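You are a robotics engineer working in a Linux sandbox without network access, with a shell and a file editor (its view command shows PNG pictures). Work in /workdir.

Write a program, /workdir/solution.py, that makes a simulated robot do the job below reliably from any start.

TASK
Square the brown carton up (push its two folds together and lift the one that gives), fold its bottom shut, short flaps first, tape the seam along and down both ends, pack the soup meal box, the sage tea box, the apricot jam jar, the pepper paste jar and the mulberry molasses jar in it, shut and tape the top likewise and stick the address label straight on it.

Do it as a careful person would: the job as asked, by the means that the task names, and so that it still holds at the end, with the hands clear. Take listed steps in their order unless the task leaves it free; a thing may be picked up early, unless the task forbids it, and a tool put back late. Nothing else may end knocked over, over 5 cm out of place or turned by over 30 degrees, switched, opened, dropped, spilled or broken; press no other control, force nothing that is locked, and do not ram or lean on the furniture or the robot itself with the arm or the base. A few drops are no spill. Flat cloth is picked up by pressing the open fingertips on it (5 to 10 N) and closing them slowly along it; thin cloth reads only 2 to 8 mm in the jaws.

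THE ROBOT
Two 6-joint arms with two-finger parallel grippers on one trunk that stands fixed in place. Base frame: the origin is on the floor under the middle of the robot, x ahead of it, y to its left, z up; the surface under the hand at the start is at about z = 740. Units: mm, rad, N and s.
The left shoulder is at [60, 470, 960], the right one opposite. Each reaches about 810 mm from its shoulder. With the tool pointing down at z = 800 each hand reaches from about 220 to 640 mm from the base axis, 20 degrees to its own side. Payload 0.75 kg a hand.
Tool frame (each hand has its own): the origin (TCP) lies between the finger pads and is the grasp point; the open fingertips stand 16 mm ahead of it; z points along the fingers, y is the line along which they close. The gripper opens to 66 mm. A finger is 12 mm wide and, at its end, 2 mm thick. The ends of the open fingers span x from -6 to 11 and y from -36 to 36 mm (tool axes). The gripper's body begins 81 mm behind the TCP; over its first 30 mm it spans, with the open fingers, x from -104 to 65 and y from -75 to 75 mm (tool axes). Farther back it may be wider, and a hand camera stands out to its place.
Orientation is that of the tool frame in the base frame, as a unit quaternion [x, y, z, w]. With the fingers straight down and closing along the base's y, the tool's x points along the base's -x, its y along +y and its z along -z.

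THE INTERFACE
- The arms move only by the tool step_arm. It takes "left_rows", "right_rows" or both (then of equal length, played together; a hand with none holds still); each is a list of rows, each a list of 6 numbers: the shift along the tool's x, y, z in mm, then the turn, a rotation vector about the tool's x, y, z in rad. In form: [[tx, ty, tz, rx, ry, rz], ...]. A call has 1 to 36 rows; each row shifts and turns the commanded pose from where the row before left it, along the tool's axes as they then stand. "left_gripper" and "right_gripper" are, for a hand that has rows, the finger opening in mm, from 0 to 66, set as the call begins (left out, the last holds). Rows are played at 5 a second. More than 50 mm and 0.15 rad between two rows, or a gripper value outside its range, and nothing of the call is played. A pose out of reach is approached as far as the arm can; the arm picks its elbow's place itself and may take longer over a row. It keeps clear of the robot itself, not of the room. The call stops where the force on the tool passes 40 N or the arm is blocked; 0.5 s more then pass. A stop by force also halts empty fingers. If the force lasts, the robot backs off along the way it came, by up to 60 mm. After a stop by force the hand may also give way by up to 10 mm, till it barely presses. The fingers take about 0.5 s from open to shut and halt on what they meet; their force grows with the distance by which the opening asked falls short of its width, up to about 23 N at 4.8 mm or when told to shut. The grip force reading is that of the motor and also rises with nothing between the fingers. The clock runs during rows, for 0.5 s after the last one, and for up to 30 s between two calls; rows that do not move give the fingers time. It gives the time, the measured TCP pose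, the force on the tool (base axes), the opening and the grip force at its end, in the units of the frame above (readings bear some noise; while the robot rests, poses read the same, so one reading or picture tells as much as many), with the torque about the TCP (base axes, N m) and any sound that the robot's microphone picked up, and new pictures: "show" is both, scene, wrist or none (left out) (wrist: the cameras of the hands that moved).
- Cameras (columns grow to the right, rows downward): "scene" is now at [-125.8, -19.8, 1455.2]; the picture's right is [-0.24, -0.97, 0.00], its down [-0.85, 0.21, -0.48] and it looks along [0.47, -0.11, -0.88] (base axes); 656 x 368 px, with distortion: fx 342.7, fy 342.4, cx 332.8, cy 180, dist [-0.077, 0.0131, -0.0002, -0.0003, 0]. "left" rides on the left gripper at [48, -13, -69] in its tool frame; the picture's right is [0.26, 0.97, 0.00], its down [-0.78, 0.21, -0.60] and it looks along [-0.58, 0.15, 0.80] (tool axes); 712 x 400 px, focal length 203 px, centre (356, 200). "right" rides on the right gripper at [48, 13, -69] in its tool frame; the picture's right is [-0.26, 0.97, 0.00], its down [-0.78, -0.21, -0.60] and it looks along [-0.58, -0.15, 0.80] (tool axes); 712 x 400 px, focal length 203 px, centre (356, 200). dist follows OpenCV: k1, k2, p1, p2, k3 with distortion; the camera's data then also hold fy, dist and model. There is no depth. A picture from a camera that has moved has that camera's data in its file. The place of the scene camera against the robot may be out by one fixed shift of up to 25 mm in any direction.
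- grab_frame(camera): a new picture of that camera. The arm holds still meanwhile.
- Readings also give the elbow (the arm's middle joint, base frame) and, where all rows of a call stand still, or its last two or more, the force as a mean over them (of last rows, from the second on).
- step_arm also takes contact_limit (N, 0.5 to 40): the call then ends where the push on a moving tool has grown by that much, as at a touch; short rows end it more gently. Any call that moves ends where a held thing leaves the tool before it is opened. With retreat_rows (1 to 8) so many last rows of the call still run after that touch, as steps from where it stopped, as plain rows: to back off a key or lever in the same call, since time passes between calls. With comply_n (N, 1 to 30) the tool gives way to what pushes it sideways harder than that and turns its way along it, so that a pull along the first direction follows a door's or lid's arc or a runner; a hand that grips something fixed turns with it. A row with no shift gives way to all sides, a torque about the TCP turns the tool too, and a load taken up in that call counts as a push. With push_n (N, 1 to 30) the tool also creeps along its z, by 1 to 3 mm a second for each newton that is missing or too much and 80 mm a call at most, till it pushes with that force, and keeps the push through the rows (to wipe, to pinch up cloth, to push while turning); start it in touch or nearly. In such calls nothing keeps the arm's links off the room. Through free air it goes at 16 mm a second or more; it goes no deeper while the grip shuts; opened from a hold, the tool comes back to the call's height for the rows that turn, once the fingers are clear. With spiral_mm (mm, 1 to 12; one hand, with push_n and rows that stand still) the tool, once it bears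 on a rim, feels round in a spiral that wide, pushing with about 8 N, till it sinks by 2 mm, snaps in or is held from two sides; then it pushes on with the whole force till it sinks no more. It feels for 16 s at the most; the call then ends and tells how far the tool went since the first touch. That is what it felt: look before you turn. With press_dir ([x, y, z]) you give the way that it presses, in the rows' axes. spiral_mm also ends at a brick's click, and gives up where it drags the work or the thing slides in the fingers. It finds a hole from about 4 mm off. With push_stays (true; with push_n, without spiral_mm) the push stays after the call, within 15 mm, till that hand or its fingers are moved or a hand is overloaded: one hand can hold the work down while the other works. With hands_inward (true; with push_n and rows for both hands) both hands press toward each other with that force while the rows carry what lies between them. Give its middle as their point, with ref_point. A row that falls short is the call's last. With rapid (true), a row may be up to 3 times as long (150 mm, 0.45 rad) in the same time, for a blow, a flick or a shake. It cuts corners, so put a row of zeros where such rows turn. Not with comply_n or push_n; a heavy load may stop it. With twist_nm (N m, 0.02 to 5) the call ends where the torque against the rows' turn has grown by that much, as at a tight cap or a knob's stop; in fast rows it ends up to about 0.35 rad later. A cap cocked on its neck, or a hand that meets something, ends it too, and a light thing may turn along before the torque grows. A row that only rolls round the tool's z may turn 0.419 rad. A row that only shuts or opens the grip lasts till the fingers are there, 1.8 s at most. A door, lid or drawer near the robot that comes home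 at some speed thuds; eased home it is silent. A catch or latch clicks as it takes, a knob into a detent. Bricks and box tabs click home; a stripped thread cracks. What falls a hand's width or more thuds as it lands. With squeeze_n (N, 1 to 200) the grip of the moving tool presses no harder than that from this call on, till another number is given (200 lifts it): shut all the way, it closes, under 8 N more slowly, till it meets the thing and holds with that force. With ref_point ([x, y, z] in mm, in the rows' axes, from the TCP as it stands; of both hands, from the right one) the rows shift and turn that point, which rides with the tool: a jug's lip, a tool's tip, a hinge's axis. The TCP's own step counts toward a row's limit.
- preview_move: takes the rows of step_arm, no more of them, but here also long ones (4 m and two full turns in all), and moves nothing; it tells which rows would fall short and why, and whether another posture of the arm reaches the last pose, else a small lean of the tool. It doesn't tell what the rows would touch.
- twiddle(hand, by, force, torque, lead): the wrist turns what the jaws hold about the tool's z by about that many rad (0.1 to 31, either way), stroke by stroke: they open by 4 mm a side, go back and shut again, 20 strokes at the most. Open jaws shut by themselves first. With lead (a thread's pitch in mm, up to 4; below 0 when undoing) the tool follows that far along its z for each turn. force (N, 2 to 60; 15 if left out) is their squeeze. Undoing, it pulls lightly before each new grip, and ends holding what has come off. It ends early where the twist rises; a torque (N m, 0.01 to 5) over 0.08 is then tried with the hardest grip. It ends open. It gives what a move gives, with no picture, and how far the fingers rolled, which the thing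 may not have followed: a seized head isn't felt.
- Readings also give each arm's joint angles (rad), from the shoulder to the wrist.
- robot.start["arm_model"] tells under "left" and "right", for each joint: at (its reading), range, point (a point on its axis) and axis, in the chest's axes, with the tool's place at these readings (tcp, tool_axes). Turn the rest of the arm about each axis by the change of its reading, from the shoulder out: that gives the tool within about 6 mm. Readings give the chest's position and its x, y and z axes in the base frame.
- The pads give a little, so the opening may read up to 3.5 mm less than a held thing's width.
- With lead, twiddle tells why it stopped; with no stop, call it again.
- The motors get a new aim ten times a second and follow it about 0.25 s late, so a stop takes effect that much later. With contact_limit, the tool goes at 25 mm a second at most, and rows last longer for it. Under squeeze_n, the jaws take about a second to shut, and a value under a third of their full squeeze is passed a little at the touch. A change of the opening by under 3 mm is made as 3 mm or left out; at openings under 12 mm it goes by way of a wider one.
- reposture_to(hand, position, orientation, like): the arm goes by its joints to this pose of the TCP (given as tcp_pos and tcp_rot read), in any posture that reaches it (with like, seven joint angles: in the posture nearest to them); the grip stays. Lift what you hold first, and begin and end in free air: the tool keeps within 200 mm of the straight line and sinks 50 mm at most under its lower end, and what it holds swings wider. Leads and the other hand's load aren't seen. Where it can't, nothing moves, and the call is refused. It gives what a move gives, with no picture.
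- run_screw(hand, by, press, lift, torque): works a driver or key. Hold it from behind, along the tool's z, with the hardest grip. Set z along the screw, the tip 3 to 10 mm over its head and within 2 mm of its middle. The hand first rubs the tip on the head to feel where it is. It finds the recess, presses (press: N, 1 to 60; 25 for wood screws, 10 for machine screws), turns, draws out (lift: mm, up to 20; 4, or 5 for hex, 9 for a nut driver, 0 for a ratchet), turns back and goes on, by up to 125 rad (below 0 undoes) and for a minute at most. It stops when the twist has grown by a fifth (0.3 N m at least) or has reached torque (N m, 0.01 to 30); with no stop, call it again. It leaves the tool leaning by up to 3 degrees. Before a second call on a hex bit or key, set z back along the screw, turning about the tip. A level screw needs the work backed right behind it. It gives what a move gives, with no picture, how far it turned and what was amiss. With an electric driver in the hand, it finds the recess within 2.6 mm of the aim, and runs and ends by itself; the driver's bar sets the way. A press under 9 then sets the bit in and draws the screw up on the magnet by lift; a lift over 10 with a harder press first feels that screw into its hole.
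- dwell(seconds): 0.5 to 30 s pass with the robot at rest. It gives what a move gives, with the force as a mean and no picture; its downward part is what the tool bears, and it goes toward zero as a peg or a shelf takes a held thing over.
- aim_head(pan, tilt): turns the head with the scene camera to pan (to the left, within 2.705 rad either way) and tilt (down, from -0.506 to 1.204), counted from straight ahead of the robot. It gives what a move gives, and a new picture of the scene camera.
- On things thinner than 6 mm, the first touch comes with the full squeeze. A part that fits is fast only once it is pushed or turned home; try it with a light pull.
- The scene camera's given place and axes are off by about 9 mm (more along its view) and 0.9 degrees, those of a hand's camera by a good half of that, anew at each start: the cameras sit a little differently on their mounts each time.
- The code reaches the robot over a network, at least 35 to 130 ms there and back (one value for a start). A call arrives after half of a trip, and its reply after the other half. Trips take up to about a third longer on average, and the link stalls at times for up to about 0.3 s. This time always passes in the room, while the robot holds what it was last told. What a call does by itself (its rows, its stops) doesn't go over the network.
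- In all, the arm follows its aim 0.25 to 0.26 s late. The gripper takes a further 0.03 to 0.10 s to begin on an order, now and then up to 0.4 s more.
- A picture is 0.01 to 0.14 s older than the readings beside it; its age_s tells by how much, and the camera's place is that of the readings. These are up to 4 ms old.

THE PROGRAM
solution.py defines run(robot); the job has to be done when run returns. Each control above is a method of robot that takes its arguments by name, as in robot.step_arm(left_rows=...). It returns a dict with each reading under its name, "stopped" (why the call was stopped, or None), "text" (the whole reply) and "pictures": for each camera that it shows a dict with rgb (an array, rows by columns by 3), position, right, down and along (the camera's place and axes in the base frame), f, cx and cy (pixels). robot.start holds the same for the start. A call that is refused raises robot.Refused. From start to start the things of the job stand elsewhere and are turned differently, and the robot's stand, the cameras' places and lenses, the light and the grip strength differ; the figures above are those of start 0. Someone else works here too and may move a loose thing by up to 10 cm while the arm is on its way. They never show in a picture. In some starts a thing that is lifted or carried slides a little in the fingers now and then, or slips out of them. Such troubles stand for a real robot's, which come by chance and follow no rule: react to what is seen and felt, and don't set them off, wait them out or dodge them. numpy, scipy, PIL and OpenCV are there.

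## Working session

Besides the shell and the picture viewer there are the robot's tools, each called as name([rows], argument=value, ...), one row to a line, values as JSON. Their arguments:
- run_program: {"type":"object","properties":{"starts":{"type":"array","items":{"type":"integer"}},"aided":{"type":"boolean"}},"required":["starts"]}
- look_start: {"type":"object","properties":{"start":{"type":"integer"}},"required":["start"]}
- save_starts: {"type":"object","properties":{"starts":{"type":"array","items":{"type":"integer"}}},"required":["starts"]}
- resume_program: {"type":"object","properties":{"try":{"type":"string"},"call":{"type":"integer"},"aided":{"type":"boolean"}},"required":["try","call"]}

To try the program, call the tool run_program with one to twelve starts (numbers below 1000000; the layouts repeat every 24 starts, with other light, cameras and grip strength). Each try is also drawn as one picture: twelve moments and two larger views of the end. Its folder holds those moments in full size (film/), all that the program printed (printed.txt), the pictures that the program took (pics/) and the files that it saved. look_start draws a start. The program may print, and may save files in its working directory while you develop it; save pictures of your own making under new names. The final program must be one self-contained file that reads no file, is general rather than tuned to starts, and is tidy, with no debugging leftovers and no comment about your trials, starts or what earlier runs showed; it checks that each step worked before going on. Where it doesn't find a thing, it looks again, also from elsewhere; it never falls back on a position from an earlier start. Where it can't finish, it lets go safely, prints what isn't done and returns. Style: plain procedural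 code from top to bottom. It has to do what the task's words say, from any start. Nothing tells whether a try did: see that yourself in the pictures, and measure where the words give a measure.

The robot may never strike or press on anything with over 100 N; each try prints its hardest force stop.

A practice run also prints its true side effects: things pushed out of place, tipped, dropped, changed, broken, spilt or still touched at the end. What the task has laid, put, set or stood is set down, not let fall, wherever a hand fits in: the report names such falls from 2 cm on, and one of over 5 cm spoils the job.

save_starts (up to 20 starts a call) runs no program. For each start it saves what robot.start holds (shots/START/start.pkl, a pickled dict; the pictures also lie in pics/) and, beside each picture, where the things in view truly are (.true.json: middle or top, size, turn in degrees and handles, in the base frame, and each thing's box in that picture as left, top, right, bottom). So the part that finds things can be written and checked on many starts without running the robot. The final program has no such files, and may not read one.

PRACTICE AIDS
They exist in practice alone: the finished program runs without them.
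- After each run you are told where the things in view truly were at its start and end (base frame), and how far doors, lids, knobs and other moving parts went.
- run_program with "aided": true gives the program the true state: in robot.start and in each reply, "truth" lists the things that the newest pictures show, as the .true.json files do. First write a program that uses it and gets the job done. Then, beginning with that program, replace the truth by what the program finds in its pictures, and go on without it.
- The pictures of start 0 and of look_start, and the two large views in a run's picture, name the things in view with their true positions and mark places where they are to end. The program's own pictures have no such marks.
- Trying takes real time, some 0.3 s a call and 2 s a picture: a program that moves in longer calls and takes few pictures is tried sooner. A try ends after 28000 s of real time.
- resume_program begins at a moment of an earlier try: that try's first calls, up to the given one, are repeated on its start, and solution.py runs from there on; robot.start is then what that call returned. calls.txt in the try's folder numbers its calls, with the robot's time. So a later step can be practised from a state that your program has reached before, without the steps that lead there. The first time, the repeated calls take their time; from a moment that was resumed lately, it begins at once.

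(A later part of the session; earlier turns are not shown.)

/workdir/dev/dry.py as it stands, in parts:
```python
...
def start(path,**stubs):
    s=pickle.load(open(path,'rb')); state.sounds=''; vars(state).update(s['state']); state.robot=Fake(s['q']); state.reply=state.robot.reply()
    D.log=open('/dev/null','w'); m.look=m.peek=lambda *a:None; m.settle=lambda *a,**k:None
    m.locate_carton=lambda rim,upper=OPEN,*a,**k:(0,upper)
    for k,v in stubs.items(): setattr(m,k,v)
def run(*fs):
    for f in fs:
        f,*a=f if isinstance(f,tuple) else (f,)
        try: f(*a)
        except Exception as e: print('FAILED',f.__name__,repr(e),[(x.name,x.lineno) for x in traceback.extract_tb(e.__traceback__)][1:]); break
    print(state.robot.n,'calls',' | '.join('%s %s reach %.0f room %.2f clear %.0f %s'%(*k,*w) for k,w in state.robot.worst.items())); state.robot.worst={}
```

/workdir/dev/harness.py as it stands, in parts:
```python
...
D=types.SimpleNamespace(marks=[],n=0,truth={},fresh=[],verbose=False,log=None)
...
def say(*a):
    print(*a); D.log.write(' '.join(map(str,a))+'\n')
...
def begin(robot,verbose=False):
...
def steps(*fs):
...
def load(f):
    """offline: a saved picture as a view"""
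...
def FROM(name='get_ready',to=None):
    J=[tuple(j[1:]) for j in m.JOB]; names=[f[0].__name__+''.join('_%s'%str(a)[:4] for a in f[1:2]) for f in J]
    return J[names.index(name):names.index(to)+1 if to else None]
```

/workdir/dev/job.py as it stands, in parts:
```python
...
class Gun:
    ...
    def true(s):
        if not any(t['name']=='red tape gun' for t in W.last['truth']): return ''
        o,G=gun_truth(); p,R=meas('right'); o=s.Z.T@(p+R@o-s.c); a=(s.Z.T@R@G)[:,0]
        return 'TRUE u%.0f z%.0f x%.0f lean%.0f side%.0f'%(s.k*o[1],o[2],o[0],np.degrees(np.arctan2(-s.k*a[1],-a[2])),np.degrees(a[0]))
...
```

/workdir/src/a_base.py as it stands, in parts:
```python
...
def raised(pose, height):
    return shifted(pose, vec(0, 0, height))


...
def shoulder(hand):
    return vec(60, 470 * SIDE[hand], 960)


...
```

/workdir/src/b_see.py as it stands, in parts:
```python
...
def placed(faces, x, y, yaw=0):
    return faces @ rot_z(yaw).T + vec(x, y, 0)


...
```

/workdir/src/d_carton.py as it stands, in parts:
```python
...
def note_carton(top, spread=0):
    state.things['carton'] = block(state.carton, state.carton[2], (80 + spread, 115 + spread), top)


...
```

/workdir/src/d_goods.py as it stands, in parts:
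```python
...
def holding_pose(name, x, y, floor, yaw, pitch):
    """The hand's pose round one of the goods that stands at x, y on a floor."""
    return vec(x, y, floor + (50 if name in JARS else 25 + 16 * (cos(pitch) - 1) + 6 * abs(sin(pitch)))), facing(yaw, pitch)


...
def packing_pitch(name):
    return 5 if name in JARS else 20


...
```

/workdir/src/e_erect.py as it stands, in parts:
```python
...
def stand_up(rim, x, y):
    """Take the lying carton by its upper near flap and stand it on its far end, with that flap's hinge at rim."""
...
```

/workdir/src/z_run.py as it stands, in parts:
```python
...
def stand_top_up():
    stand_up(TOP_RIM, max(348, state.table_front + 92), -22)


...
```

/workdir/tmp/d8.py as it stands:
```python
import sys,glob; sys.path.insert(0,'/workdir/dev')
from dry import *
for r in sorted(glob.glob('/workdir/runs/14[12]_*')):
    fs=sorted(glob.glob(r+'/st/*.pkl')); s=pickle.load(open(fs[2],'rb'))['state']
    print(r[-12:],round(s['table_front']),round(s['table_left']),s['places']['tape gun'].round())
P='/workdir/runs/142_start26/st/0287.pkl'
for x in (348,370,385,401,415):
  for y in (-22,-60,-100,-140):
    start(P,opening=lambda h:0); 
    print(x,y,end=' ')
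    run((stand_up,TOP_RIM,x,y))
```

```bash
cd /workdir && sed -i 's/0287/0288/; s/opening=lambda h:0/opening=lambda h:3/' tmp/d8.py && python3 tmp/d8.py | tail -n +11 | cut -c1-200 | paste - - | cut -c1-260; python3 - <<'E'
import json,glob
for d in sorted(glob.glob('/workdir/shots/*'),key=lambda s:int(s.split('/')[-1])):
    t={}
    for f in glob.glob(d+'/**/*.true.json',recursive=True):
        j=json.load(open(f)); j=j if isinstance(j,list) else j.get('things',j)
        for x in j: t[x['name']]=x
    print(d[-3:],[ (n[:8],[round(v) for v in x['centre'][:2]]) for n,x in t.items() if 'gun' in n or n=='brown carton' or 'label' in n])
E
```

```text
348 -22 9 calls stand_up right reach 587 room 0.39 clear 30 stand@[ 203 -227  865]	348 -60 9 calls stand_up right reach 562 room 0.52 clear 30 stand@[ 203 -227  865]
348 -100 9 calls stand_up right reach 537 room 0.57 clear 30 stand@[ 203 -227  865]	348 -140 9 calls stand_up right reach 514 room 0.57 clear 30 stand@[ 203 -227  865]
370 -22 9 calls stand_up right reach 601 room 0.27 clear 30 stand@[ 203 -227  865]	370 -60 9 calls stand_up right reach 577 room 0.45 clear 30 stand@[ 203 -227  865]
370 -100 9 calls stand_up right reach 553 room 0.56 clear 30 stand@[ 203 -227  865]	370 -140 9 calls stand_up right reach 531 room 0.57 clear 30 stand@[ 203 -227  865]
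385 -22 FAILED stand_up Trouble("a place is out of the right arm's reach") [('stand_up', 125), ('go', 322), ('_logged', 114), ('move', 281), ('orders_for', 271)]	4 calls stand_up right reach 262 room 0.57 clear 30 stand@[ 203 -227  865]
385 -60 9 calls stand_up right reach 588 room 0.39 clear 30 stand@[ 203 -227  865]	385 -100 9 calls stand_up right reach 564 room 0.51 clear 30 stand@[ 203 -227  865]
385 -140 9 calls stand_up right reach 542 room 0.57 clear 30 stand@[ 203 -227  865]	401 -22 FAILED stand_up Trouble("a place is out of the right arm's reach") [('stand_up', 125), ('go', 322), ('_logged', 114), ('move', 281), ('orders_for', 271)]
4 calls stand_up right reach 262 room 0.57 clear 30 stand@[ 203 -227  865]	401 -60 9 calls stand_up right reach 599 room 0.29 clear 30 stand@[ 203 -227  865]
401 -100 9 calls stand_up right reach 576 room 0.45 clear 30 stand@[ 203 -227  865]	401 -140 9 calls stand_up right reach 555 room 0.55 clear 30 stand@[ 203 -227  865]
415 -22 FAILED stand_up Trouble("a place is out of the right arm's reach") [('stand_up', 125), ('go', 322), ('_logged', 114), ('move', 281), ('orders_for', 271)]	4 calls stand_up right reach 262 room 0.57 clear 30 stand@[ 203 -227  865]
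415 -60 FAILED stand_up Trouble("a place is out of the right arm's reach") [('stand_up', 125), ('go', 322), ('_logged', 114), ('move', 281), ('orders_for', 271)]	4 calls stand_up right reach 262 room 0.57 clear 30 stand@[ 203 -227  865]
415 -100 9 calls stand_up right reach 587 room 0.40 clear 30 stand@[ 203 -227  865]	415 -140 9 calls stand_up right reach 566 room 0.51 clear 30 stand@[ 203 -227  865]
s/0 [('brown ca', [395, -225]), ('address ', [520, -15]), ('label fe', [546, -15])]
s/1 [('brown ca', [395, -125]), ('address ', [520, 85])]
s/2 [('brown ca', [462, -178]), ('address ', [646, 110]), ('label fe', [669, 122])]
s/3 [('address ', [595, 72]), ('label fe', [617, 85])]
s/4 [('brown ca', [344, -171]), ('address ', [520, 62]), ('label fe', [544, 53])]
s/5 [('brown ca', [517, -196]), ('address ', [595, 32]), ('label fe', [621, 30])]
s/6 [('brown ca', [434, -204]), ('address ', [614, 46])]
s/7 [('brown ca', [405, -257]), ('address ', [530, -17])]
s/8 [('brown ca', [360, -129]), ('address ', [551, 75])]
s/9 [('brown ca', [445, -75]), ('address ', [570, 135]), ('label fe', [596, 135])]
/10 [('brown ca', [380, -197]), ('address ', [603, 50])]
/11 [('brown ca', [320, -176]), ('address ', [541, 67])]
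```

```bash
cd /workdir && cat > tmp/d8.py <<'E'
import sys,glob; sys.path.insert(0,'/workdir/dev')
from dry import *
P='/workdir/runs/142_start26/st/0288.pkl'
def at(x,y,yaw=0,**k):
    start(P,**k); state.carton=vec(x,y,yaw); note_carton(TOP_RIM+77)
for x in (348,360,370,385,401):
  for y,yaw in ((-22,0),(-34,5),(-10,-5)):
    print('---',x,y,yaw)
    at(x,y,yaw); run(spread_flaps)
    out=[]
    for name in GOODS:
        entry,(a,b,fl),yw=STOWAGE[name]; pitch=packing_pitch(name)
        held=lambda x,y,fl: holding_pose(name,*placed(vec(x,y,fl),*state.carton),state.carton[2]+yw,pitch)
        out.append(max(np.linalg.norm(p[0]-HAND*p[1][:,2]-shoulder('left')) for p in (held(*entry,TOP_RIM+8),held(a,b,fl),held(entry[0],entry[1]+15,TOP_RIM+50),raised(held(a,b,fl),40))))
    print(np.round(out))
E
python3 tmp/d8.py | cut -c1-200 | sed 's/clear [^|]*//g' | paste - - -
```

```text
--- 348 -22 0	16 calls spread_flaps left reach 498 room 0.74 | spread_flaps right reach 552 room 0.41 	[568. 571. 555. 575. 564.]
--- 348 -34 5	16 calls spread_flaps left reach 507 room 0.74 | spread_flaps right reach 558 room 0.38 	[578. 581. 564. 584. 574.]
--- 348 -10 -5	16 calls spread_flaps left reach 489 room 0.74 | spread_flaps right reach 546 room 0.44 	[558. 561. 548. 568. 555.]
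--- 360 -22 0	16 calls spread_flaps left reach 503 room 0.74 | spread_flaps right reach 561 room 0.37 	[574. 577. 562. 582. 570.]
--- 360 -34 5	16 calls spread_flaps left reach 513 room 0.73 | spread_flaps right reach 567 room 0.34 	[584. 587. 570. 590. 580.]
--- 360 -10 -5	16 calls spread_flaps left reach 495 room 0.74 | spread_flaps right reach 555 room 0.40 	[564. 567. 555. 574. 561.]
--- 370 -22 0	16 calls spread_flaps left reach 508 room 0.74 | spread_flaps right reach 569 room 0.33 	[579. 582. 567. 587. 575.]
--- 370 -34 5	16 calls spread_flaps left reach 517 room 0.72 | spread_flaps right reach 575 room 0.30 	[589. 592. 575. 595. 585.]
--- 370 -10 -5	16 calls spread_flaps left reach 500 room 0.74 | spread_flaps right reach 562 room 0.36 	[569. 572. 561. 580. 566.]
--- 385 -22 0	16 calls spread_flaps left reach 516 room 0.72 | spread_flaps right reach 580 room 0.27 	[587. 590. 575. 595. 583.]
--- 385 -34 5	16 calls spread_flaps left reach 524 room 0.69 | spread_flaps right reach 586 room 0.23 	[597. 600. 583. 603. 593.]
--- 385 -10 -5	16 calls spread_flaps left reach 509 room 0.74 | spread_flaps right reach 574 room 0.31 	[578. 580. 569. 588. 574.]
--- 401 -22 0	16 calls spread_flaps left reach 524 room 0.69 | spread_flaps right reach 593 room 0.19 	[596. 599. 585. 605. 592.]
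--- 401 -34 5	16 calls spread_flaps left reach 533 room 0.66 | spread_flaps right reach 599 room 0.12 	[606. 609. 592. 612. 601.]
--- 401 -10 -5	16 calls spread_flaps left reach 517 room 0.72 | spread_flaps right reach 586 room 0.23 	[587. 590. 578. 598. 583.]
```

```bash
cd /workdir && python3 - <<'E'
import re
p='src/z_run.py'; s=open(p).read()
s=s.replace("stand_up(TOP_RIM, max(348, state.table_front + 92), -22)","stand_up(TOP_RIM, np.clip(state.table_front + 80, 348, 366), -26)")
open(p,'w').write(s)
E
cat > solution.py <<'E'
import sys; sys.path.insert(0,'/workdir/dev')
from harness import *
def run(robot):
    begin(robot); steps(*FROM('stand_top_up')); say(*D.marks)
E
cat src/c_survey.py src/i_label.py
```

```text
# ---------------------------------------------------------------- survey and calibration

# The flat carton about the middle of its lower long wall; its folds lie at y = 110 and y = -260.
FLAT = np.concatenate([prism(oblong((-127.5, 127.5), (-108, 111), TABLE + 1), 3.5),
                       prism(oblong((-127.5, 127.5), (-261, -42), TABLE + 9.5), 3.5),
                       [oblong((-124, 124), (-42, 111), TABLE + 9) + np.outer((3, 3, -2.5, -2.5), (0, 0, 1))],
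                       [oblong((-124, 124), (-261, -108), TABLE + 4) + np.outer((3.5, 3.5, -3, -3), (0, 0, 1))]])
# The red parts of the lying tape gun about the middle of its handle.
GUN = np.concatenate([prism(oblong((-64, 65), (-12.5, 8.5), TABLE + 16), 27.5),
                      prism(circle(36, TABLE + 52.5) + vec(126, 25, 0), 3)])
LABEL = np.array([oblong((-57.5, 57.5), (-38.5, 38.5), TABLE + 75)])
LID = prism(circle(26, TABLE + 50), 11)
GOODS = {'soup meal box': (52, 85, 28), 'sage tea box': (50, 80, 26), 'apricot jam jar': (52, 52, 61),
         'pepper paste jar': (52, 52, 61), 'mulberry molasses jar': (52, 52, 61)}
BOXES, JARS = list(GOODS)[:2], list(GOODS)[2:]


def shape_of(name):
    """The faces and the colour by which a thing is measured."""
    if name in JARS:
        return LID, GOLD
    if name in GOODS:
        width, length, height = GOODS[name]
        box = prism(oblong((-width / 2, width / 2), (-length / 2, length / 2), TABLE), height)
        return box, SAGE if 'tea' in name else CREAM
    return {'flat carton': (FLAT, CARD), 'tape gun': (GUN, RED), 'label': (LABEL, PAPER)}[name]


def measure(view, name, guess):
    """x, y and yaw of a thing that is roughly at guess; None if its outline is not there."""
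    faces, colour = shape_of(name)
    place, share = fit(lambda f: [(view, placed(faces, *f), colour)], guess, (12, 12, 0.1 if name in JARS else 8),
                       (5, 4, 3) if view.shot.name == 'scene' and name in GOODS else (14, 7, 3))
    return place if share > 0.3 else None


def find_flat_carton(view):
    places, rgb = plan(view, TABLE + 8)
    (x, y, yaw), score = best_place(places, shows(rgb, CARD), (254, 372), range(-60, 61, 5))
    return measure(view, 'flat carton', (x - 75 * sin(yaw), y + 75 * cos(yaw), yaw)) if score > 0.4 else None


def find_gun(view):
    places, rgb = plan(view, TABLE + 40)
    guess, score = best_place(places, shows(rgb, RED), (130, 26), range(-60, 61, 5))
    return measure(view, 'tape gun', guess) if score > 0.4 else None


def find_label(view):
    places, rgb = plan(view, TABLE + 75, (560, 80), (160, 300))
    paper = cv2.morphologyEx(np.uint8(shows(rgb, PAPER)), cv2.MORPH_CLOSE, np.ones((7, 7)))
    guess, score = best_place(places, paper - 1.0 * shows(rgb, BLACK), (114, 76), range(-60, 61, 5))
    return measure(view, 'label', guess) if score > 0.7 else None


def find_leaflet(view):
    """The room behind the foot of the stand-up leaflet."""
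    places, rgb = plan(view, TABLE, (720, -130), (190, 600))
    paper = cv2.morphologyEx(np.uint8(shows(rgb, PAPER)), cv2.MORPH_CLOSE, np.ones((9, 25))) > 0
    foot = paper[10:] & ~paper[:-10] & np.roll(paper, -30, 0)[10:]
    (x, y, yaw), _ = best_place(places[10:], foot, (20, 280), range(-40, 41, 4))
    return block((x + 60 * cos(yaw), y + 60 * sin(yaw)), yaw, (70, 165), TABLE + 230)


def find_table(view):
    """The x of the table's front edge and the y of its left edge."""
    places, rgb = plan(view, TABLE, (300, -100), (150, 350))
    front = places[np.argmax(shows(rgb, GREEN).mean(1) > 0.25), 0, 0]
    places, rgb = plan(view, TABLE, (460, 490), (120, 130))
    green = np.median(rgb[..., 1] / (rgb[..., 0] + 1), axis=0)
    return front, places[0, 3 + np.argmax(green[:-6] - green[6:]), 1]


def find_good(view, name, near=None, but=()):
    """x, y and yaw of a box, or of any jar, that stands on the table outside the blocks in but; or None."""
    size = GOODS[name]
    level = TABLE + (size[2] - 2 if name in JARS else size[2] / 2 + 4)
    places, rgb = plan(view, level, *([(450, 120), (220, 320)] if near is None else [near[:2], (140, 140)]))
    if name in JARS:
        worth = 1.0 * shows(rgb, GOLD)
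    else:
        sage = shows(rgb, SAGE)
        by_sage = cv2.blur(np.float32(sage), (23, 23)) > 0.07
        worth = 1.0 * (sage | shows(rgb, CREAM) | shows(rgb, WHITE)) * (by_sage if 'tea' in name else ~by_sage)
    worth[places[..., 0] < state.table_front + 10] = 0
    for thing in but:
        worth[beside(places, thing) < 0] = 0
    guess, score = best_place(places, worth, size[:2], [0] if name in JARS else range(-90, 90, 10))
    return measure(view, name, guess) if score > 0.35 else None


def jar_tint(view, place):
    """How much redder and yellower than grey the filling of a jar is."""
    toward = heading(view.position[:2] - place[:2])
    spots = [[vec(*place[:2], TABLE + z) + 25 * rot_z(toward + a)[:, 0] for a in range(-60, 61, 8)] for z in range(8, 44, 3)]
    red, green, blue = colours(view, project(view, np.array(spots))).reshape(-1, 3).T
    tints = np.column_stack([red - green, green - blue]) / (red + green + blue + 20)[:, None]
    return tints[np.argsort(tints @ vec(1, -0.6))[-15:]].mean(0)


def note_place(name, place):
    """Enter where a thing stands, and the room that it takes."""
    state.places[name] = x, y, yaw = place = vec(*place)
    if name in GOODS:
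        state.things[name] = block(place, yaw, vec(*GOODS[name][:2]) / 2, TABLE + GOODS[name][2])
    else:
        middle, half, top = {'flat carton': ((0, -75), (128, 187), 14), 'tape gun': ((90, 17), (155, 63), 58),
                             'label': ((15, 0), (72, 60), 76)}[name]
        state.things[name] = block(placed(vec(*middle, 0), x, y, yaw), yaw, half, TABLE + top)


def views_from_elsewhere():
    """A picture from the head, and then more from other places for as long as they are asked for."""
    yield look()
    for pan, tilt in ((0.1, 0.9), (-0.55, 0.9), (-0.25, 0.93)):
        call('aim_head', pan=pan, tilt=tilt)
        yield look()
    for hand, y in (('left', 250), ('left', 20), ('right', -450)):
        travel(hand, looking(hand, vec(340, y + 60 * SIDE[hand], 1060), vec(460, y, TABLE), vec(1, 0, 0)))
        view = look(hand)
        park(hand)
        yield view


def find_anywhere(name, finder):
    """Look from one place after another till a thing is found."""
    for view in views_from_elsewhere():
        place = finder(view)
        if place is not None:
            note_place(name, place)
            return place
    raise Trouble(f'the {name} is nowhere to be seen')


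def survey():
    """Find the carton, the gun, the label and the goods."""
    finders = {'flat carton': find_flat_carton, 'tape gun': find_gun, 'label': find_label}
    for view in views_from_elsewhere():
        if 'leaflet' not in state.things:
            state.things['leaflet'] = find_leaflet(view)
            state.table_front, state.table_left = find_table(view)
        for name in [*finders, *JARS, 'sage tea box', 'soup meal box']:
            if name not in state.places:
                known = [thing for other, thing in state.things.items() if other != 'unknown']
                place = finders[name](view) if name in finders else find_good(view, name, but=known)
                if place is not None:
                    note_place(name, place)
        missing = [name for name in [*finders, *GOODS] if name not in state.places]
        if not missing:
            break
    else:
        raise Trouble(f'the {missing[0]} is nowhere to be seen')
    del state.things['unknown']
    jars = sorted((state.places[name] for name in JARS), key=lambda place: jar_tint(view, place)[0])
    jars[1:] = sorted(jars[1:], key=lambda place: heading(jar_tint(view, place)))
    for name, place in zip(reversed(JARS), jars):
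        note_place(name, place)


def viewpoints(hand, target, count):
    """Postures that show the target to a hand's camera and differ as much as they can."""
    choices = []
    for x, y, z, up in itertools.product(range(230, 500, 60), range(-560, 261, 80), (930, 1000, 1070), range(0, 360, 45)):
        distance = np.linalg.norm(vec(x, y, z) - target)
        if distance < min(2 * (z - TABLE), 420 + 40 * SIDE[hand]):
            pose = looking(hand, vec(x, y, z), target, rot_z(up)[:, 0])
            joints, points = inverse(hand, pose), hull(pose)
            if (joint_room(joints) > 0.25 and joints[4] > 0.4 and abs(joints[3]) < 1.5
                    and points[:, 2].min() > TABLE + 140 and 150 < points[:, 0].min() and points[:, 0].max() < 560):
                choices.append(joints)
    chosen = choices[:1]
    while len(chosen) < count:
        gaps = np.linalg.norm((np.array(choices)[:, None] - chosen) * vec(2, 2, 2, 1.5, 2, 0.7), axis=2)
        chosen.append(choices[gaps.min(1).argmax()])
    return sorted(chosen, key=lambda joints: joints[5])


def calibrate():
    """Work out how the arms' readings and the cameras' given places are off, from views of the flat carton."""
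    for view in views_from_elsewhere():
        place = find_flat_carton(view)
        if place is not None:
            break
    else:
        raise Trouble('the carton is nowhere to be seen')
    shots = [view.shot]
    for hand in SIDE:
        for joints in viewpoints(hand, placed(vec(0, -75, TABLE), *place), 7):
            travel(hand, forward(hand, joints))
            shots.append(look(hand).shot)
        park(hand)
    share = fit_errors(shots, place)
    for hand in SIDE:
        state.aim[hand] = pose_now(hand)
    return share


def fit_errors(shots, place):
    """Adjust the joints' zeros and the cameras' mounts till all pictures show the flat carton in one place."""
    def model(figures):
        state.errors = dict(zip(('scene', 'left', 'right'), np.split(figures[3:], (7, 19))))
        return [(camera(shot), placed(FLAT, *figures[:3]), CARD) for shot in shots]

    arm = (0.02, 0.015, 0.015, 0.05, 0.035, 0.035, 4, 4, 5, 0.006, 0.006, 0.006)
    figures, share = fit(model, (*place, *np.zeros(31)), (25, 25, 3, 10, 10, 12, 0.01, 0.01, 0.01, 0.015, *arm, *arm),
                         (36, 20, 10, 5, 3, 3))
    model(figures)
    return share


# ---------------------------------------------------------------- the label

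LID_LEVEL = TOP_RIM + 4
# The label as it hangs from the fingers, about the middle of its held end.
HANGING = np.array([[(xa, -38.5, za), (xb, -38.5, zb), (xb, 38.5, zb), (xa, 38.5, za)]
                    for (xa, za), (xb, zb) in itertools.pairwise(((0, 0), (35, -14), (68, -33), (100, -54)))])


def label_goal():
    """Where the label belongs: lengthwise on the far half of the top."""
    return vec(*placed(vec(29, 0, 0), *state.carton)[:2], state.carton[2] - 90)


def label_grip(place, height, askew, dip=0):
    """The left hand's pose at the near end of a label whose far end is where it would be if it lay flat at place."""
    frame = rot_z(place[2]) @ rot_y(dip)
    end = placed(vec(57 - np.sqrt(114 ** 2 - np.clip(height - LID_LEVEL, 0, 54) ** 2), 0, height), *place)
    return tip_at(end + 13 * frame[:, 0], frame @ facing(askew, 75, -90))


def take_label():
    """Pinch the end of the label that stands out from its feeder and peel it off; tells how askew it is held."""
    def way(place, askew):
        return [shifted(label_grip(place, TABLE + 76, askew), rot_z(place[2]) @ vec(-back, 0, up))
                for back, up in ((55, 70), (25, 0), (0, 0), (3, 20), (15, 45), (50, 140))]

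    def room(askew):
        if not reachable('left', way(was, askew), posture, 0.06):
            return -100
        return min(8, *(clearance(hull(pose, 36), ['label']) for pose in way(was, askew))) + 0.01 * askew

    posture = vec(1.1, 0.8, 1.6, 1.2, -1, 0.7)
    for _ in range(4):
        was = find_anywhere('label', find_label)
        askew = max(range(-10, -66, -5), key=room)
        travel('left', way(was, askew)[0], posture)
        set_grip('left', 66)
        place = find_label(look('left'))
        if place is not None and (np.abs(place - was) < (15, 15, 6)).all():
            _, before, at, *peel = way(place, askew)
            go('left', before, step=12, grip=36)
            settle('left')
            go('left', at, step=5)
            set_grip('left', 0)
            go('left', peel, step=5)
            return askew
        park('left')
    raise Trouble('the label cannot be taken')


def lay_label(askew):
    """Hold the label over its place, line it up by the right hand's camera and lower it; tells if it was in hand."""
    def model(figures):
        x, y, yaw, height, twist = figures
        return [(view, placed(HANGING @ rot_x(twist).T + vec(-43, 0, LID_LEVEL + height), x, y, yaw), PAPER)]

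    short = next((by for by in range(0, 120, 20) if reachable(
        'left', [label_grip(label_goal() + vec(8, by - 8, -3), LID_LEVEL + 6, askew, 8)], room=0.03)), 120)
    if short:
        park('left')
        push_carton('right', state.carton[1] + short + 15, SHUT)
    goal = aim = label_goal()
    travel('left', label_grip(aim, LID_LEVEL + 120, askew))
    above = vec(*goal[:2], LID_LEVEL + 45)
    travel('right', looking('right', above + vec(0, -50, 190), above, vec(0, -1, 0)))
    set_grip('right', 66)
    for _ in range(4):
        go('left', label_grip(aim, LID_LEVEL + 72, askew), step=6)
        settle('left')
        view = look('right')
        seen, share = max((fit(model, (*goal + vec(0, 0, turn), 76, -0.26 * askew), (15, 15, 10, 4, 4), (18, 9, 4, 3))
                           for turn in (0, -15, 15)), key=lambda result: result[1])
        note('hanging', seen[:3] - goal, seen[3:], share)
        if share < 0.4:
            return False
        aim = aim - (seen[:3] - goal)
        if (np.abs(seen[:3] - goal) < (4, 6, 2)).all():
            break
    go('left', [label_grip(aim, LID_LEVEL + height, askew, dip) for height, dip in ((54, 0), (40, 0), (25, 3), (15, 6), (6, 8))],
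       step=3)
    return True


def press_label():
    """Dab the label down with the right hand, let the left one slip out from under it, and rub it all over."""
    def aim(along, height=0, force=0):
        pose = tip_at(placed(vec(along, 0, LID_LEVEL + height), *goal), facing(goal[2] + 180, 35))
        return pressing('right', pose, vec(0, 0, -force))

    def dab(*spots):
        go('right', [aim(along, *stage) for along in spots for stage in ((18,), (0,), (0, 8), (0, 8), (18,))][:-1], step=5)

    goal = label_goal()
    travel('right', aim(45, 60))
    set_grip('right', 44)
    dab(45, 15, -15)
    pose, away = state.aim['left'], -rot_z(goal[2])[:, 0]
    go('left', raised(pose, 6), step=3, grip=14, wait=3)
    go('left', [shifted(pose, back * away + vec(0, 0, up)) for back, up in ((12, 8), (40, 12))], step=2)
    go('left', shifted(pose, 70 * away + vec(0, 0, 80)), step=15)
    go('right', aim(-15, 18), step=6)
    dab(-33, -49)
    hold = hold_shut(TOP_RIM, 90)
    for width, end in itertools.product((22, 58), (1, -1)):
        go('right', [raised(pose_now('right'), 15), aim(-10 * end, 18)], step=10, grip=width)
        go('right', [aim(-10 * end), aim(-10 * end, 0, 5), aim(56 * end, 0, 5)], step=5)
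    go('right', raised(pose_now('right'), 70), step=10)
    lift_off(hold)
    park('right')


def stick_label():
    locate_carton(TOP_RIM, SHUT)
    for _ in range(3):
        if lay_label(take_label()):
            break
        park('right', 'left')
    else:
        raise Trouble('the label does not stay in the fingers')
    press_label()
    locate_carton(TOP_RIM, SHUT)
    view, goal = look(), label_goal()
    seen, share = fit(lambda f: [(view, placed(LABEL + vec(0, 0, LID_LEVEL - LABEL[0, 0, 2]), *f), PAPER)],
                      goal, (12, 12, 8), (10, 6, 3))
    note('label', seen - goal, share)
    if share < 0.5 or (np.abs(seen - goal) > (15, 40, 7)).any():
        raise Trouble('the label does not sit straight on the top')
```

resume_program(try="142_start26", call=287, aided=true)

```text
start 26: the program ran to its end; ended at 669 s after 53 calls; force stops 1, the hardest at 48 N; side effects: pc carton back top is still touched; picture: runs/144_start26/film.png
truly, at the start (base frame, mm): brown carton middle [462.0, -178.0, 742.0], turned -61.0 degrees; soup meal box middle [467.0, 75.0, 754.0], turned 82.0 degrees; brown carton inside top [423.0, -200.0, 818.0], turned -61.0 degrees; sage tea box middle [364.0, 56.0, 753.0], turned 161.0 degrees; apricot jam jar middle [447.0, 167.0, 770.0], turned -81.0 degrees; pepper paste jar middle [564.0, 270.0, 770.0], turned 8.0 degrees; mulberry molasses jar middle [408.0, 289.0, 770.0], turned -156.0 degrees; address label middle [646.0, 110.0, 815.0], turned -62.0 degrees; label feeder middle [669.0, 122.0, 777.0], turned -62.0 degrees; brown carton left bottom flap middle [371.0, -189.0, 748.0], turned to 0.0 degrees (shut 90.0, open 0.0); brown carton left wall middle [445.0, -147.0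, 748.0], turned to 2.0 degrees (shut 90.0, open 0.0); brown carton front bottom flap middle [385.0, -221.0, 742.0], turned to 0.0 degrees (shut 90.0, open 0.0); brown carton left top flap middle [519.0, -106.0, 748.0], turned to 0.0 degrees (shut 90.0, open 0.0); brown carton front top flap middle [540.0, -135.0, 742.0], turned to 0.0 degrees (shut 90.0, open 0.0); brown carton back bottom flap middle [458.0, -352.0, 751.0], turned to 0.0 degrees (shut 90.0, open 0.0)
truly, at the end (base frame, mm): brown carton middle [351.0, -37.0, 851.0], turned -90.0 degrees; soup meal box middle [487.0, 429.0, 754.0], turned 89.0 degrees; brown carton inside top [311.0, -37.0, 771.0], turned -90.0 degrees; sage tea box middle [388.0, 429.0, 753.0], turned -90.0 degrees; apricot jam jar middle [588.0, 431.0, 770.0], turned -35.0 degrees; pepper paste jar middle [564.0, 270.0, 770.0], turned 8.0 degrees; mulberry molasses jar middle [376.0, 343.0, 770.0], turned -161.0 degrees; address label middle [646.0, 110.0, 815.0], turned -62.0 degrees; red tape gun middle [519.0, -507.0, 769.0], turned 10.0 degrees
truly, parts that move: brown carton left bottom flap turns from 90 (shut) to 0 (open) degrees: 0 at the start, 0 to 114.2 on the way, 87.8 at the end; brown carton left wall turns from 90 (shut) to 0 (open) degrees: 2 at the start, 2 to 135.1 on the way, 89.7 at the end; brown carton front bottom flap turns from 90 (shut) to 0 (open) degrees: 0 at the start, 0 to 90.3 on the way, 59.7 at the end; brown carton left top flap turns from 90 (shut) to 0 (open) degrees: 0 at the start, -73 to 0 on the way, -41.7 at the end; brown carton front top flap turns from 90 (shut) to 0 (open) degrees: 0 at the start, -13.3 to 3.6 on the way, -2.3 at the end; brown carton back bottom flap turns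 from 90 (shut) to 0 (open) degrees: 0 at the start, -16.4 to 90.3 on the way, 40.7 at the end; brown carton right bottom flap turns from 90 (shut) to 0 (open) degrees: -0 at the start, -0 to 101 on the way, 87.6 at the end; brown carton back top flap turns from 90 (shut) to 0 (open) degrees: 0 at the start, -39 to 5 on the way, -2.9 at the end
#307 spread_flaps.both l[430 150 891] F[0 1 2] w0 r[ 407 -207  850] F[ 1  0 -3] w0 STOP stopped in row 18 (left hand): the force on the tool passed its limit 
FAILED spread_flaps Trouble('the carton is not as it should be') [('spread_flaps', 36), ('_loc', 129), ('locate_carton', 58)]
stand_top_up 299 failed 339
```

```bash
cd /workdir && cat runs/144_start26/log.txt | cut -c1-230 | head -60; ls runs/144_start26/im
```

```text
#288 travel.swing r[ 216 -213 1008] F[0 0 1] w36
#289 stand_up.set_grip r[ 216 -212 1007] F[2 0 1] w66
      lag [ 0  0 -2]
#290 stand_top_up.stand_up r[ 301 -198  897] F[-2 -4  3] w66
      lag [ 0 -1 -1]
#291 stand_top_up.stand_up r[ 302 -197  912] F[ 0  0 -4] w3
      lag [1 0 2]
#292 stand_up.look C[370, -188, 900] y-91 t174 bB42 bT-19 bW89 fB49 fT-13 lB86 lT-41 lW90 rB87
#293 stand_top_up.stand_up r[447 -33 926] F[ -9 -10  -3] w3
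      lag [ 0 -1  0]
#294 stand_up.look C[445, -23, 860] y-91 t88 bT-19 bW89 fB49 fT-2 lB86 lT-41 lW90 rB87 rT36
#295 stand_top_up.stand_up r[445 -31 881] F[10 10  2] w3
      lag [1 1 7]
#296 stand_up.look C[439, -21, 815] y-90 t82 bT-19 bW90 fB63 fT3 lB88 lT-41 lW89 rB87 rT36
#297 stand_up.set_grip r[446 -32 881] F[6 5 0] w66
      lag [2 0 7]
#298 stand_top_up.stand_up r[448 -49 961] F[ 1  1 -3] w66
      lag [ 1 -1 -1]
#299 travel.swing r[ 230 -540 1081] F[ 3 -1  3] w66
== stand_top_up: call 299
#300 views_from_elsewhere.look 
      share 0.67
      carton [412. -28.  -0.] skew -3 [-1. -1. -8.  2.] cerr ?
#301 travel.swing l[411  66 972] F[-6  5 -1] w36
#302 spread_flaps.set_grip l[412  65 973] F[-4  3  0] w0
      lag [ 0 -2  1]
#303 travel.swing r[ 411 -122  972] F[-6 -5  0] w66
#304 spread_flaps.set_grip r[ 412 -121  972] F[-4 -3  0] w0
      lag [0 2 0]
#305 spread_flaps.both l[413  65 906] F[0 0 6] w0 r[ 410 -122  901] F[1 1 2] w0
      lag [ 0 -2  4] [-2  0 -1]
#306 spread_flaps.look bB51 bW90 lB87 lT-41 lW89 rB87 rT36 rW89
#307 spread_flaps.both l[430 150 891] F[0 1 2] w0 r[ 407 -207  850] F[ 1  0 -3] w0 STOP stopped in row 18 (left hand): the force on the tool passed its limit 
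      lag [0 0 0] [0 0 0]
#308 spread_flaps.look bB51 bT5 bW87 lB88 lT-41 lW92 rB88 rT36 rW92
#309 spread_flaps.both l[412  87 976] F[ 0  0 -3] w0 r[ 414 -142  984] F[-1 -1 -3] w0
      lag [-1 -1 -2] [2 1 7]
#310 travel.swing l[352 -22 977] F[-5  7 -1] w0
#311 spread_flaps.set_grip l[353 -23 977] F[-4  6 -1] w0
      lag [-4 -3  0]
#312 travel.swing r[466 -35 977] F[-10  -9  -2] w0
#313 spread_flaps.set_grip r[467 -34 978] F[-8 -8 -2] w0
      lag [-1  1  1]
#314 spread_flaps.both l[354 -24 911] F[0 0 6] w0 r[465 -33 908] F[0 1 4] w0
      lag [-3 -4  4] [-2  2  1]
#315 spread_flaps.look bB51 bT2 bW90 fB66 fT-2 lB88 lT-41 lW89 rB87 rT36
#316 spread_flaps.both l[275 -16 846] F[ 0 -1  2] w0 r[543 -38 843] F[4 3 2] w0
      lag [-2 -1 -1] [0 2 0]
#317 spread_flaps.look C[394, -37, 830] y-90 t108 bT-3 bW90 fB75 fT-1 lB88 lT-41 lW89 rT36
#318 spread_flaps.both l[338 -21 981] F[-1  0 -4] w0 r[486 -36 981] F[ 0 -1 -3] w0
      lag [-2 -1  0] [1 0 0]
#319 travel.swing l[ 230  540 1081] F[3 1 2] w0
#320 travel.swing r[ 229 -540 1081] F[2 0 3] w0
#321 views_from_elsewhere.look C[351, -37, 851] y-90 t124
      share 0.15
#322 locate_carton.views_from_elsewhere C[351, -37, 851] y-90 t124
#323 views_from_elsewhere.look C[351, -37, 851] y-90 t124
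      share 0.11
#324 locate_carton.views_from_elsewhere C[351, -37, 851] y-90 t124
#325 views_from_elsewhere.look C[351, -37, 851] y-90 t124
292s.pkl
292s.png
294s.pkl
294s.png
296s.pkl
296s.png
300s.pkl
300s.png
306s.pkl
306s.png
308s.pkl
308s.png
315s.pkl
315s.png
317s.pkl
317s.png
321s.pkl
321s.png
322s.pkl
322s.png
323s.pkl
323s.png
324s.pkl
324s.png
325s.pkl
325s.png
326s.pkl
326s.png
327s.pkl
327s.png
330l.pkl
330l.png
334l.pkl
334l.png
338r.pkl
338r.png
340s.pkl
340s.png
```

View /workdir/runs/144_start26/film.png

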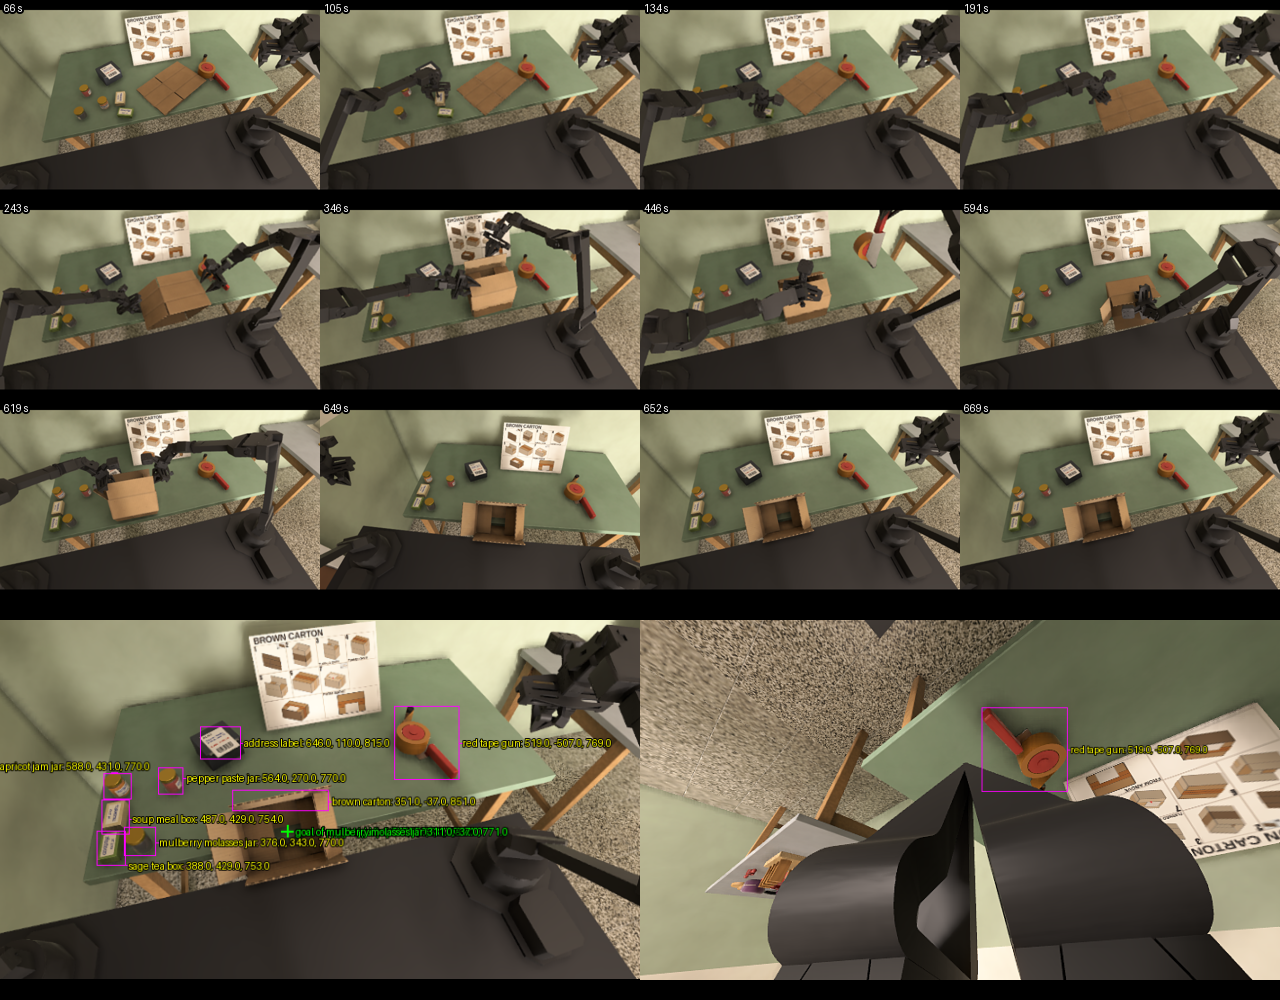

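```bash
cd /workdir && grep -v '^      lag' runs/142_start26/log.txt | sed -n '/== fold_shut/,$p' | cut -c1-200 | grep -E 'look|taped|gun|heard|==|carton' | head -70
```

```text
== fold_shut: call 207
#209 take_gun.set_grip r[ 400 -549  892] F[0 0 1] w66
#210 take_gun.look
#211 take_gun.look C[312, -190, 866] y-89 t90 bB52 bT2 bW91 fB52 rB88 rW88
#212 tape.take_gun r[ 417 -541  806] F[ 1 -1  3] w66
#213 tape.take_gun r[ 428 -540  768] F[-4  1  4] w66
#214 take_gun.look
#215 take_gun.look C[312, -190, 866] y-89 t90 bB52 bT2 bW91 fB52 lB88 rB88
      arrival gun [ 420. -541.   10.] [ 422.8 -539.5   10.5]
#216 tape.take_gun r[ 430 -541  768] F[-3  0  3] w22
#217 tape.take_gun r[ 658 -498 1001] F[-13   0  -8] w22
#218 tape.take_gun r[ 679 -495  997] F[-15   1  -8] w22
#219 take_gun.set_grip r[ 681 -495  998] F[ 7 -1 -1] w22
#220 tape.take_gun r[ 379 -480 1198] F[ 4 -2 -2] w22
#221 measure_gun.look
#222 measure_gun.look C[312, -190, 866] y-89 t90 bB52 bW91 fB52 rB88 rW88
      gun [-4.   0.2 18.5 -0.3  0.   0. ] 0.38
#223 views_from_elsewhere.look C[312, -190, 866] y-89 t90 bB52 bW91 fB52 rB88 rW88
      carton [ 385. -194.    2.] skew -1 [54. 88. 51. 88.] cerr ?
#228 views_from_elsewhere.look C[316, -193, 866] y-89 t90 bB51 bW90 fB90 lB90 lW89 rB90 rW89
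      carton [ 388. -197.    1.] skew 0 [90. 90. 52. 90.] cerr [-3.5 -4.7  0.2]
#229 tape_seam.lead_gun l[ 314 -160  937] F[-2  9 24] w40 r[ 380 -101 1141] F[ -5  -7 -10] w22
#230 line_up.lead_gun l[ 314 -160  937] F[-3  9 26] w40 r[ 381  -66 1105] F[ -6 -10 -10] w22
#231 measure_gun.look
#232 measure_gun.look C[316, -193, 866] y-89 t90 bB51 bW90 fB90 lB90 lW89 rB90
      gun [-1.7 -0.5 17.1 -0.5  4.  -4.6] 0.60
#233 tape_seam.lead_gun l[ 313 -161  937] F[ 0  4 22] w40 r[ 386  -90 1145] F[ 9 10  3] w22 heard: rip, rip
#234 line_up.lead_gun l[ 314 -161  937] F[ 0  7 22] w40 r[ 412 -137 1213] F[ -8  -6 -13] w22
#235 measure_gun.look
#236 measure_gun.look C[316, -193, 866] y-89 t90 bB51 bW90 fB90 lB90 lW89 rB90 rW89
      gun [-1.3  1.7 16.8  0.3  2.8 -4.9] 0.73
#237 tape_seam.lead_gun l[ 314 -162  936] F[-1  5 22] w40 r[ 391 -172 1160] F[7 3 4] w22
#238 tape_seam.lead_gun l[ 312 -162  936] F[ 0  5 21] w40 r[ 386 -168 1161] F[-3 -4  4] w22 heard: rip
#239 tape_seam.lead_gun l[ 313 -162  936] F[ 0 -3 25] w40 r[ 384 -370 1139] F[4 1 9] w23 heard: rip, rip, rip, rip, rip, rip
#240 tape_seam.lead_gun l[ 313 -162  936] F[ 0 -4 25] w40 r[ 388 -438 1122] F[1 2 7] w23 heard: rip
#242 tape_seam.lead_gun l[ 377 -159  937] F[-1  7 23] w40 r[ 388 -439 1122] F[-2 -1  4] w23
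#243 tape_seam.lead_gun l[ 377 -159  937] F[-2  3 24] w40 r[ 390 -510 1094] F[-4  3 -6] w22
#244 line_up.lead_gun l[ 377 -159  937] F[-1  3 23] w40 r[ 396 -511 1065] F[ 0 -1 -1] w22
#245 measure_gun.look
#246 measure_gun.look C[315, -193, 866] y-89 t90 bB90 bW90 fB90 lB90 lW89 rB90 rW89
      gun [-3.7  2.8 16.  -0.5 -6.4 -5.3] 0.35
#247 tape_seam.lead_gun l[ 365 -169  938] F[ 2  2 19] w40 r[ 377 -495 1027] F[ 0 -7  0] w23 heard: rip, rip
#248 tape_seam.lead_gun l[ 365 -169  937] F[ 1 -2 19] w40 r[ 377 -470 1051] F[-2 -7 -7] w23
#249 tape_seam.lead_gun l[ 365 -169  937] F[ 0 -2 20] w40 r[ 377 -454 1065] F[ 0 -8 -6] w23 heard: snap
#250 tape_seam.lead_gun l[ 366 -167  937] F[  1 -10  24] w40 r[ 384 -466 1220] F[-4  1 -9] w23
#253 tape.put_gun_back r[ 678 -493 1031] F[-15   2  -9] w22
#254 tape.put_gun_back r[ 435 -541  820] F[0 0 2] w22
#255 tape.put_gun_back r[ 429 -542  769] F[0 0 3] w22
#256 put_gun_back.set_grip r[ 427 -541  766] F[-1  1  2] w66
#257 tape.put_gun_back r[ 400 -545  883] F[ 0  0 -2] w66
#259 views_from_elsewhere.look C[316, -188, 866] y-90 t90 bB90 fB90 rB90 rW89
      carton [ 389. -193.    1.] skew -0 [90. 90. 90. 90.] cerr [-3.7 -5.6  0.8]
#260 is_taped.look C[316, -188, 866] y-90 t90 bB90 fB90 rB90 rW89
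      taped .############################################
#263 end_view.look
#264 end_view.look C[316, -188, 866] y-90 t90 bB90 bW90 fB90 lB90 lW89 rB90
      taped ############
#268 end_view.look
#269 end_view.look C[316, -188, 866] y-90 t90 bB90 bW90 fB90 lB90 rB90 rW89
      taped ############
== tape: call 270
#271 views_from_elsewhere.look C[316, -188, 866] y-90 t90 bB90 fB90 rB90 rW89
      carton [ 389. -193.    1.] skew -0 [90. 90. 90. 90.] cerr [-3.7 -5.6  0.7]
#278 turn_over.look C[318, -190, 867] y-90 t90 bB90 fB90 lB90 lW89 rB90 rW89
#280 turn_over.look C[348, -189, 963] y-90 t131 bB90 fB90 lB90 lW89 rB90 rW89
#282 turn_over.look C[386, -188, 923] y-91 t179 bB90 bW90 fB90 lB90 lW89 rB90 rW89
#284 turn_over.look C[386, -187, 895] y-91 t180 bB90 fB90 lB89 lW89 rB89 rW89
#288 views_from_elsewhere.look C[386, -187, 895] y-91 t180 rB89 rW89
      carton [ 383. -192.   -1.] skew 1 [-2. -1.  0. -2.] cerr ?
== turn_over: call 288
```

```bash
cd /workdir && ls runs/144_start26/ runs/144_start26/film runs/144_start26/pics | head -60; diff <(awk '{print $1,$2,$3}' runs/144_start26/calls.txt | head -290) <(awk '{print $1,$2,$3}' runs/142_start26/calls.txt | head -290) | head -20; head -5 runs/144_start26/calls.txt
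```

```text
runs/144_start26/:
calls.txt
film
film.png
im
log.txt
pics
printed.txt
solution.py
st

runs/144_start26/film:
00_66s.png
01_105s.png
02_134s.png
03_191s.png
04_243s.png
05_346s.png
06_446s.png
07_594s.png
08_619s.png
09_649s.png
10_652s.png
11_669s.png

runs/144_start26/pics:
340_scene.json
340_scene.png
342_scene.json
342_scene.png
344_scene.json
344_scene.png
348_scene.json
348_scene.png
354_scene.json
354_scene.png
356_scene.json
356_scene.png
363_scene.json
363_scene.png
365_scene.json
365_scene.png
369_scene.json
369_scene.png
370_scene.json
370_scene.png
371_scene.json
371_scene.png
372_scene.json
372_scene.png
373_scene.json
373_scene.png
374_scene.json
374_scene.png
375_scene.json
375_scene.png
378_left.json
378_left.png
382_left.json
382_left.png
103c103
< 103 157.3 s
---
> 103 157.4 s
106c106
< 106 161.7 s
---
> 106 161.8 s
110c110
< 110 168.8 s
---
> 110 168.9 s
112,290c112,290
< 112 171.5 s
< 113 173.8 s
< 114 180.9 s
< 115 183.4 s
< 116 185.9 s
< 117 187.9 s
< 118 188.0 s
1 2.1 s reposture_to
2 4.6 s reposture_to
3 6.0 s aim_head
4 6.1 s grab_frame
5 9.6 s reposture_to
```

```bash
cd /workdir && paste <(awk '{print $1,$2,$4}' runs/144_start26/calls.txt | head -290) <(awk '{print $2,$4}' runs/142_start26/calls.txt | head -290) | awk '{d=$2-$4; if ((d-p)^2>0.3) print $0, d; p=d}'; grep -n '^#11[0-4] ' runs/142_start26/log.txt | cut -c1-200; python3 - <<'E'
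import sys; sys.path.insert(0,'/workdir/dev')
import cv2, numpy as np
ims=[cv2.imread('/workdir/runs/144_start26/film/'+f) for f in ('05_346s.png','06_446s.png','07_594s.png')]
ims+= [cv2.imread('/workdir/runs/144_start26/im/292s.png')]
ims=[cv2.resize(i,(656,368)) for i in ims]
cv2.imwrite('/workdir/tmp/m.png',np.vstack([np.hstack(ims[:2]),np.hstack(ims[2:])]))
E
```

```text
288 587.2 reposture_to	584.3 grab_frame 2.9
289 589.0 step_arm	587.7 reposture_to 1.3
290 592.1 step_arm	589.3 step_arm 2.8
155:#110 drag_flat_carton.set_grip r[ 550 -357  838] F[-7 -3  0] w0
157:#111 drag_flat_carton.touch_down r[ 549 -356  790] F[2 0 2] w0
159:#112 drag_flat_carton.touch_down r[ 548 -356  779] F[0 0 2] w0
161:#113 drag_flat_carton.touch_down r[ 549 -356  768] F[0 0 0] w0 STOP stopped in row 6 (right hand): the force on the tool changed by as muc
163:#114 square_up.drag_flat_carton l[350 -34 769] F[ 5 -7  3] w0 r[ 351 -315  769] F[ 5  2 -1] w0
```

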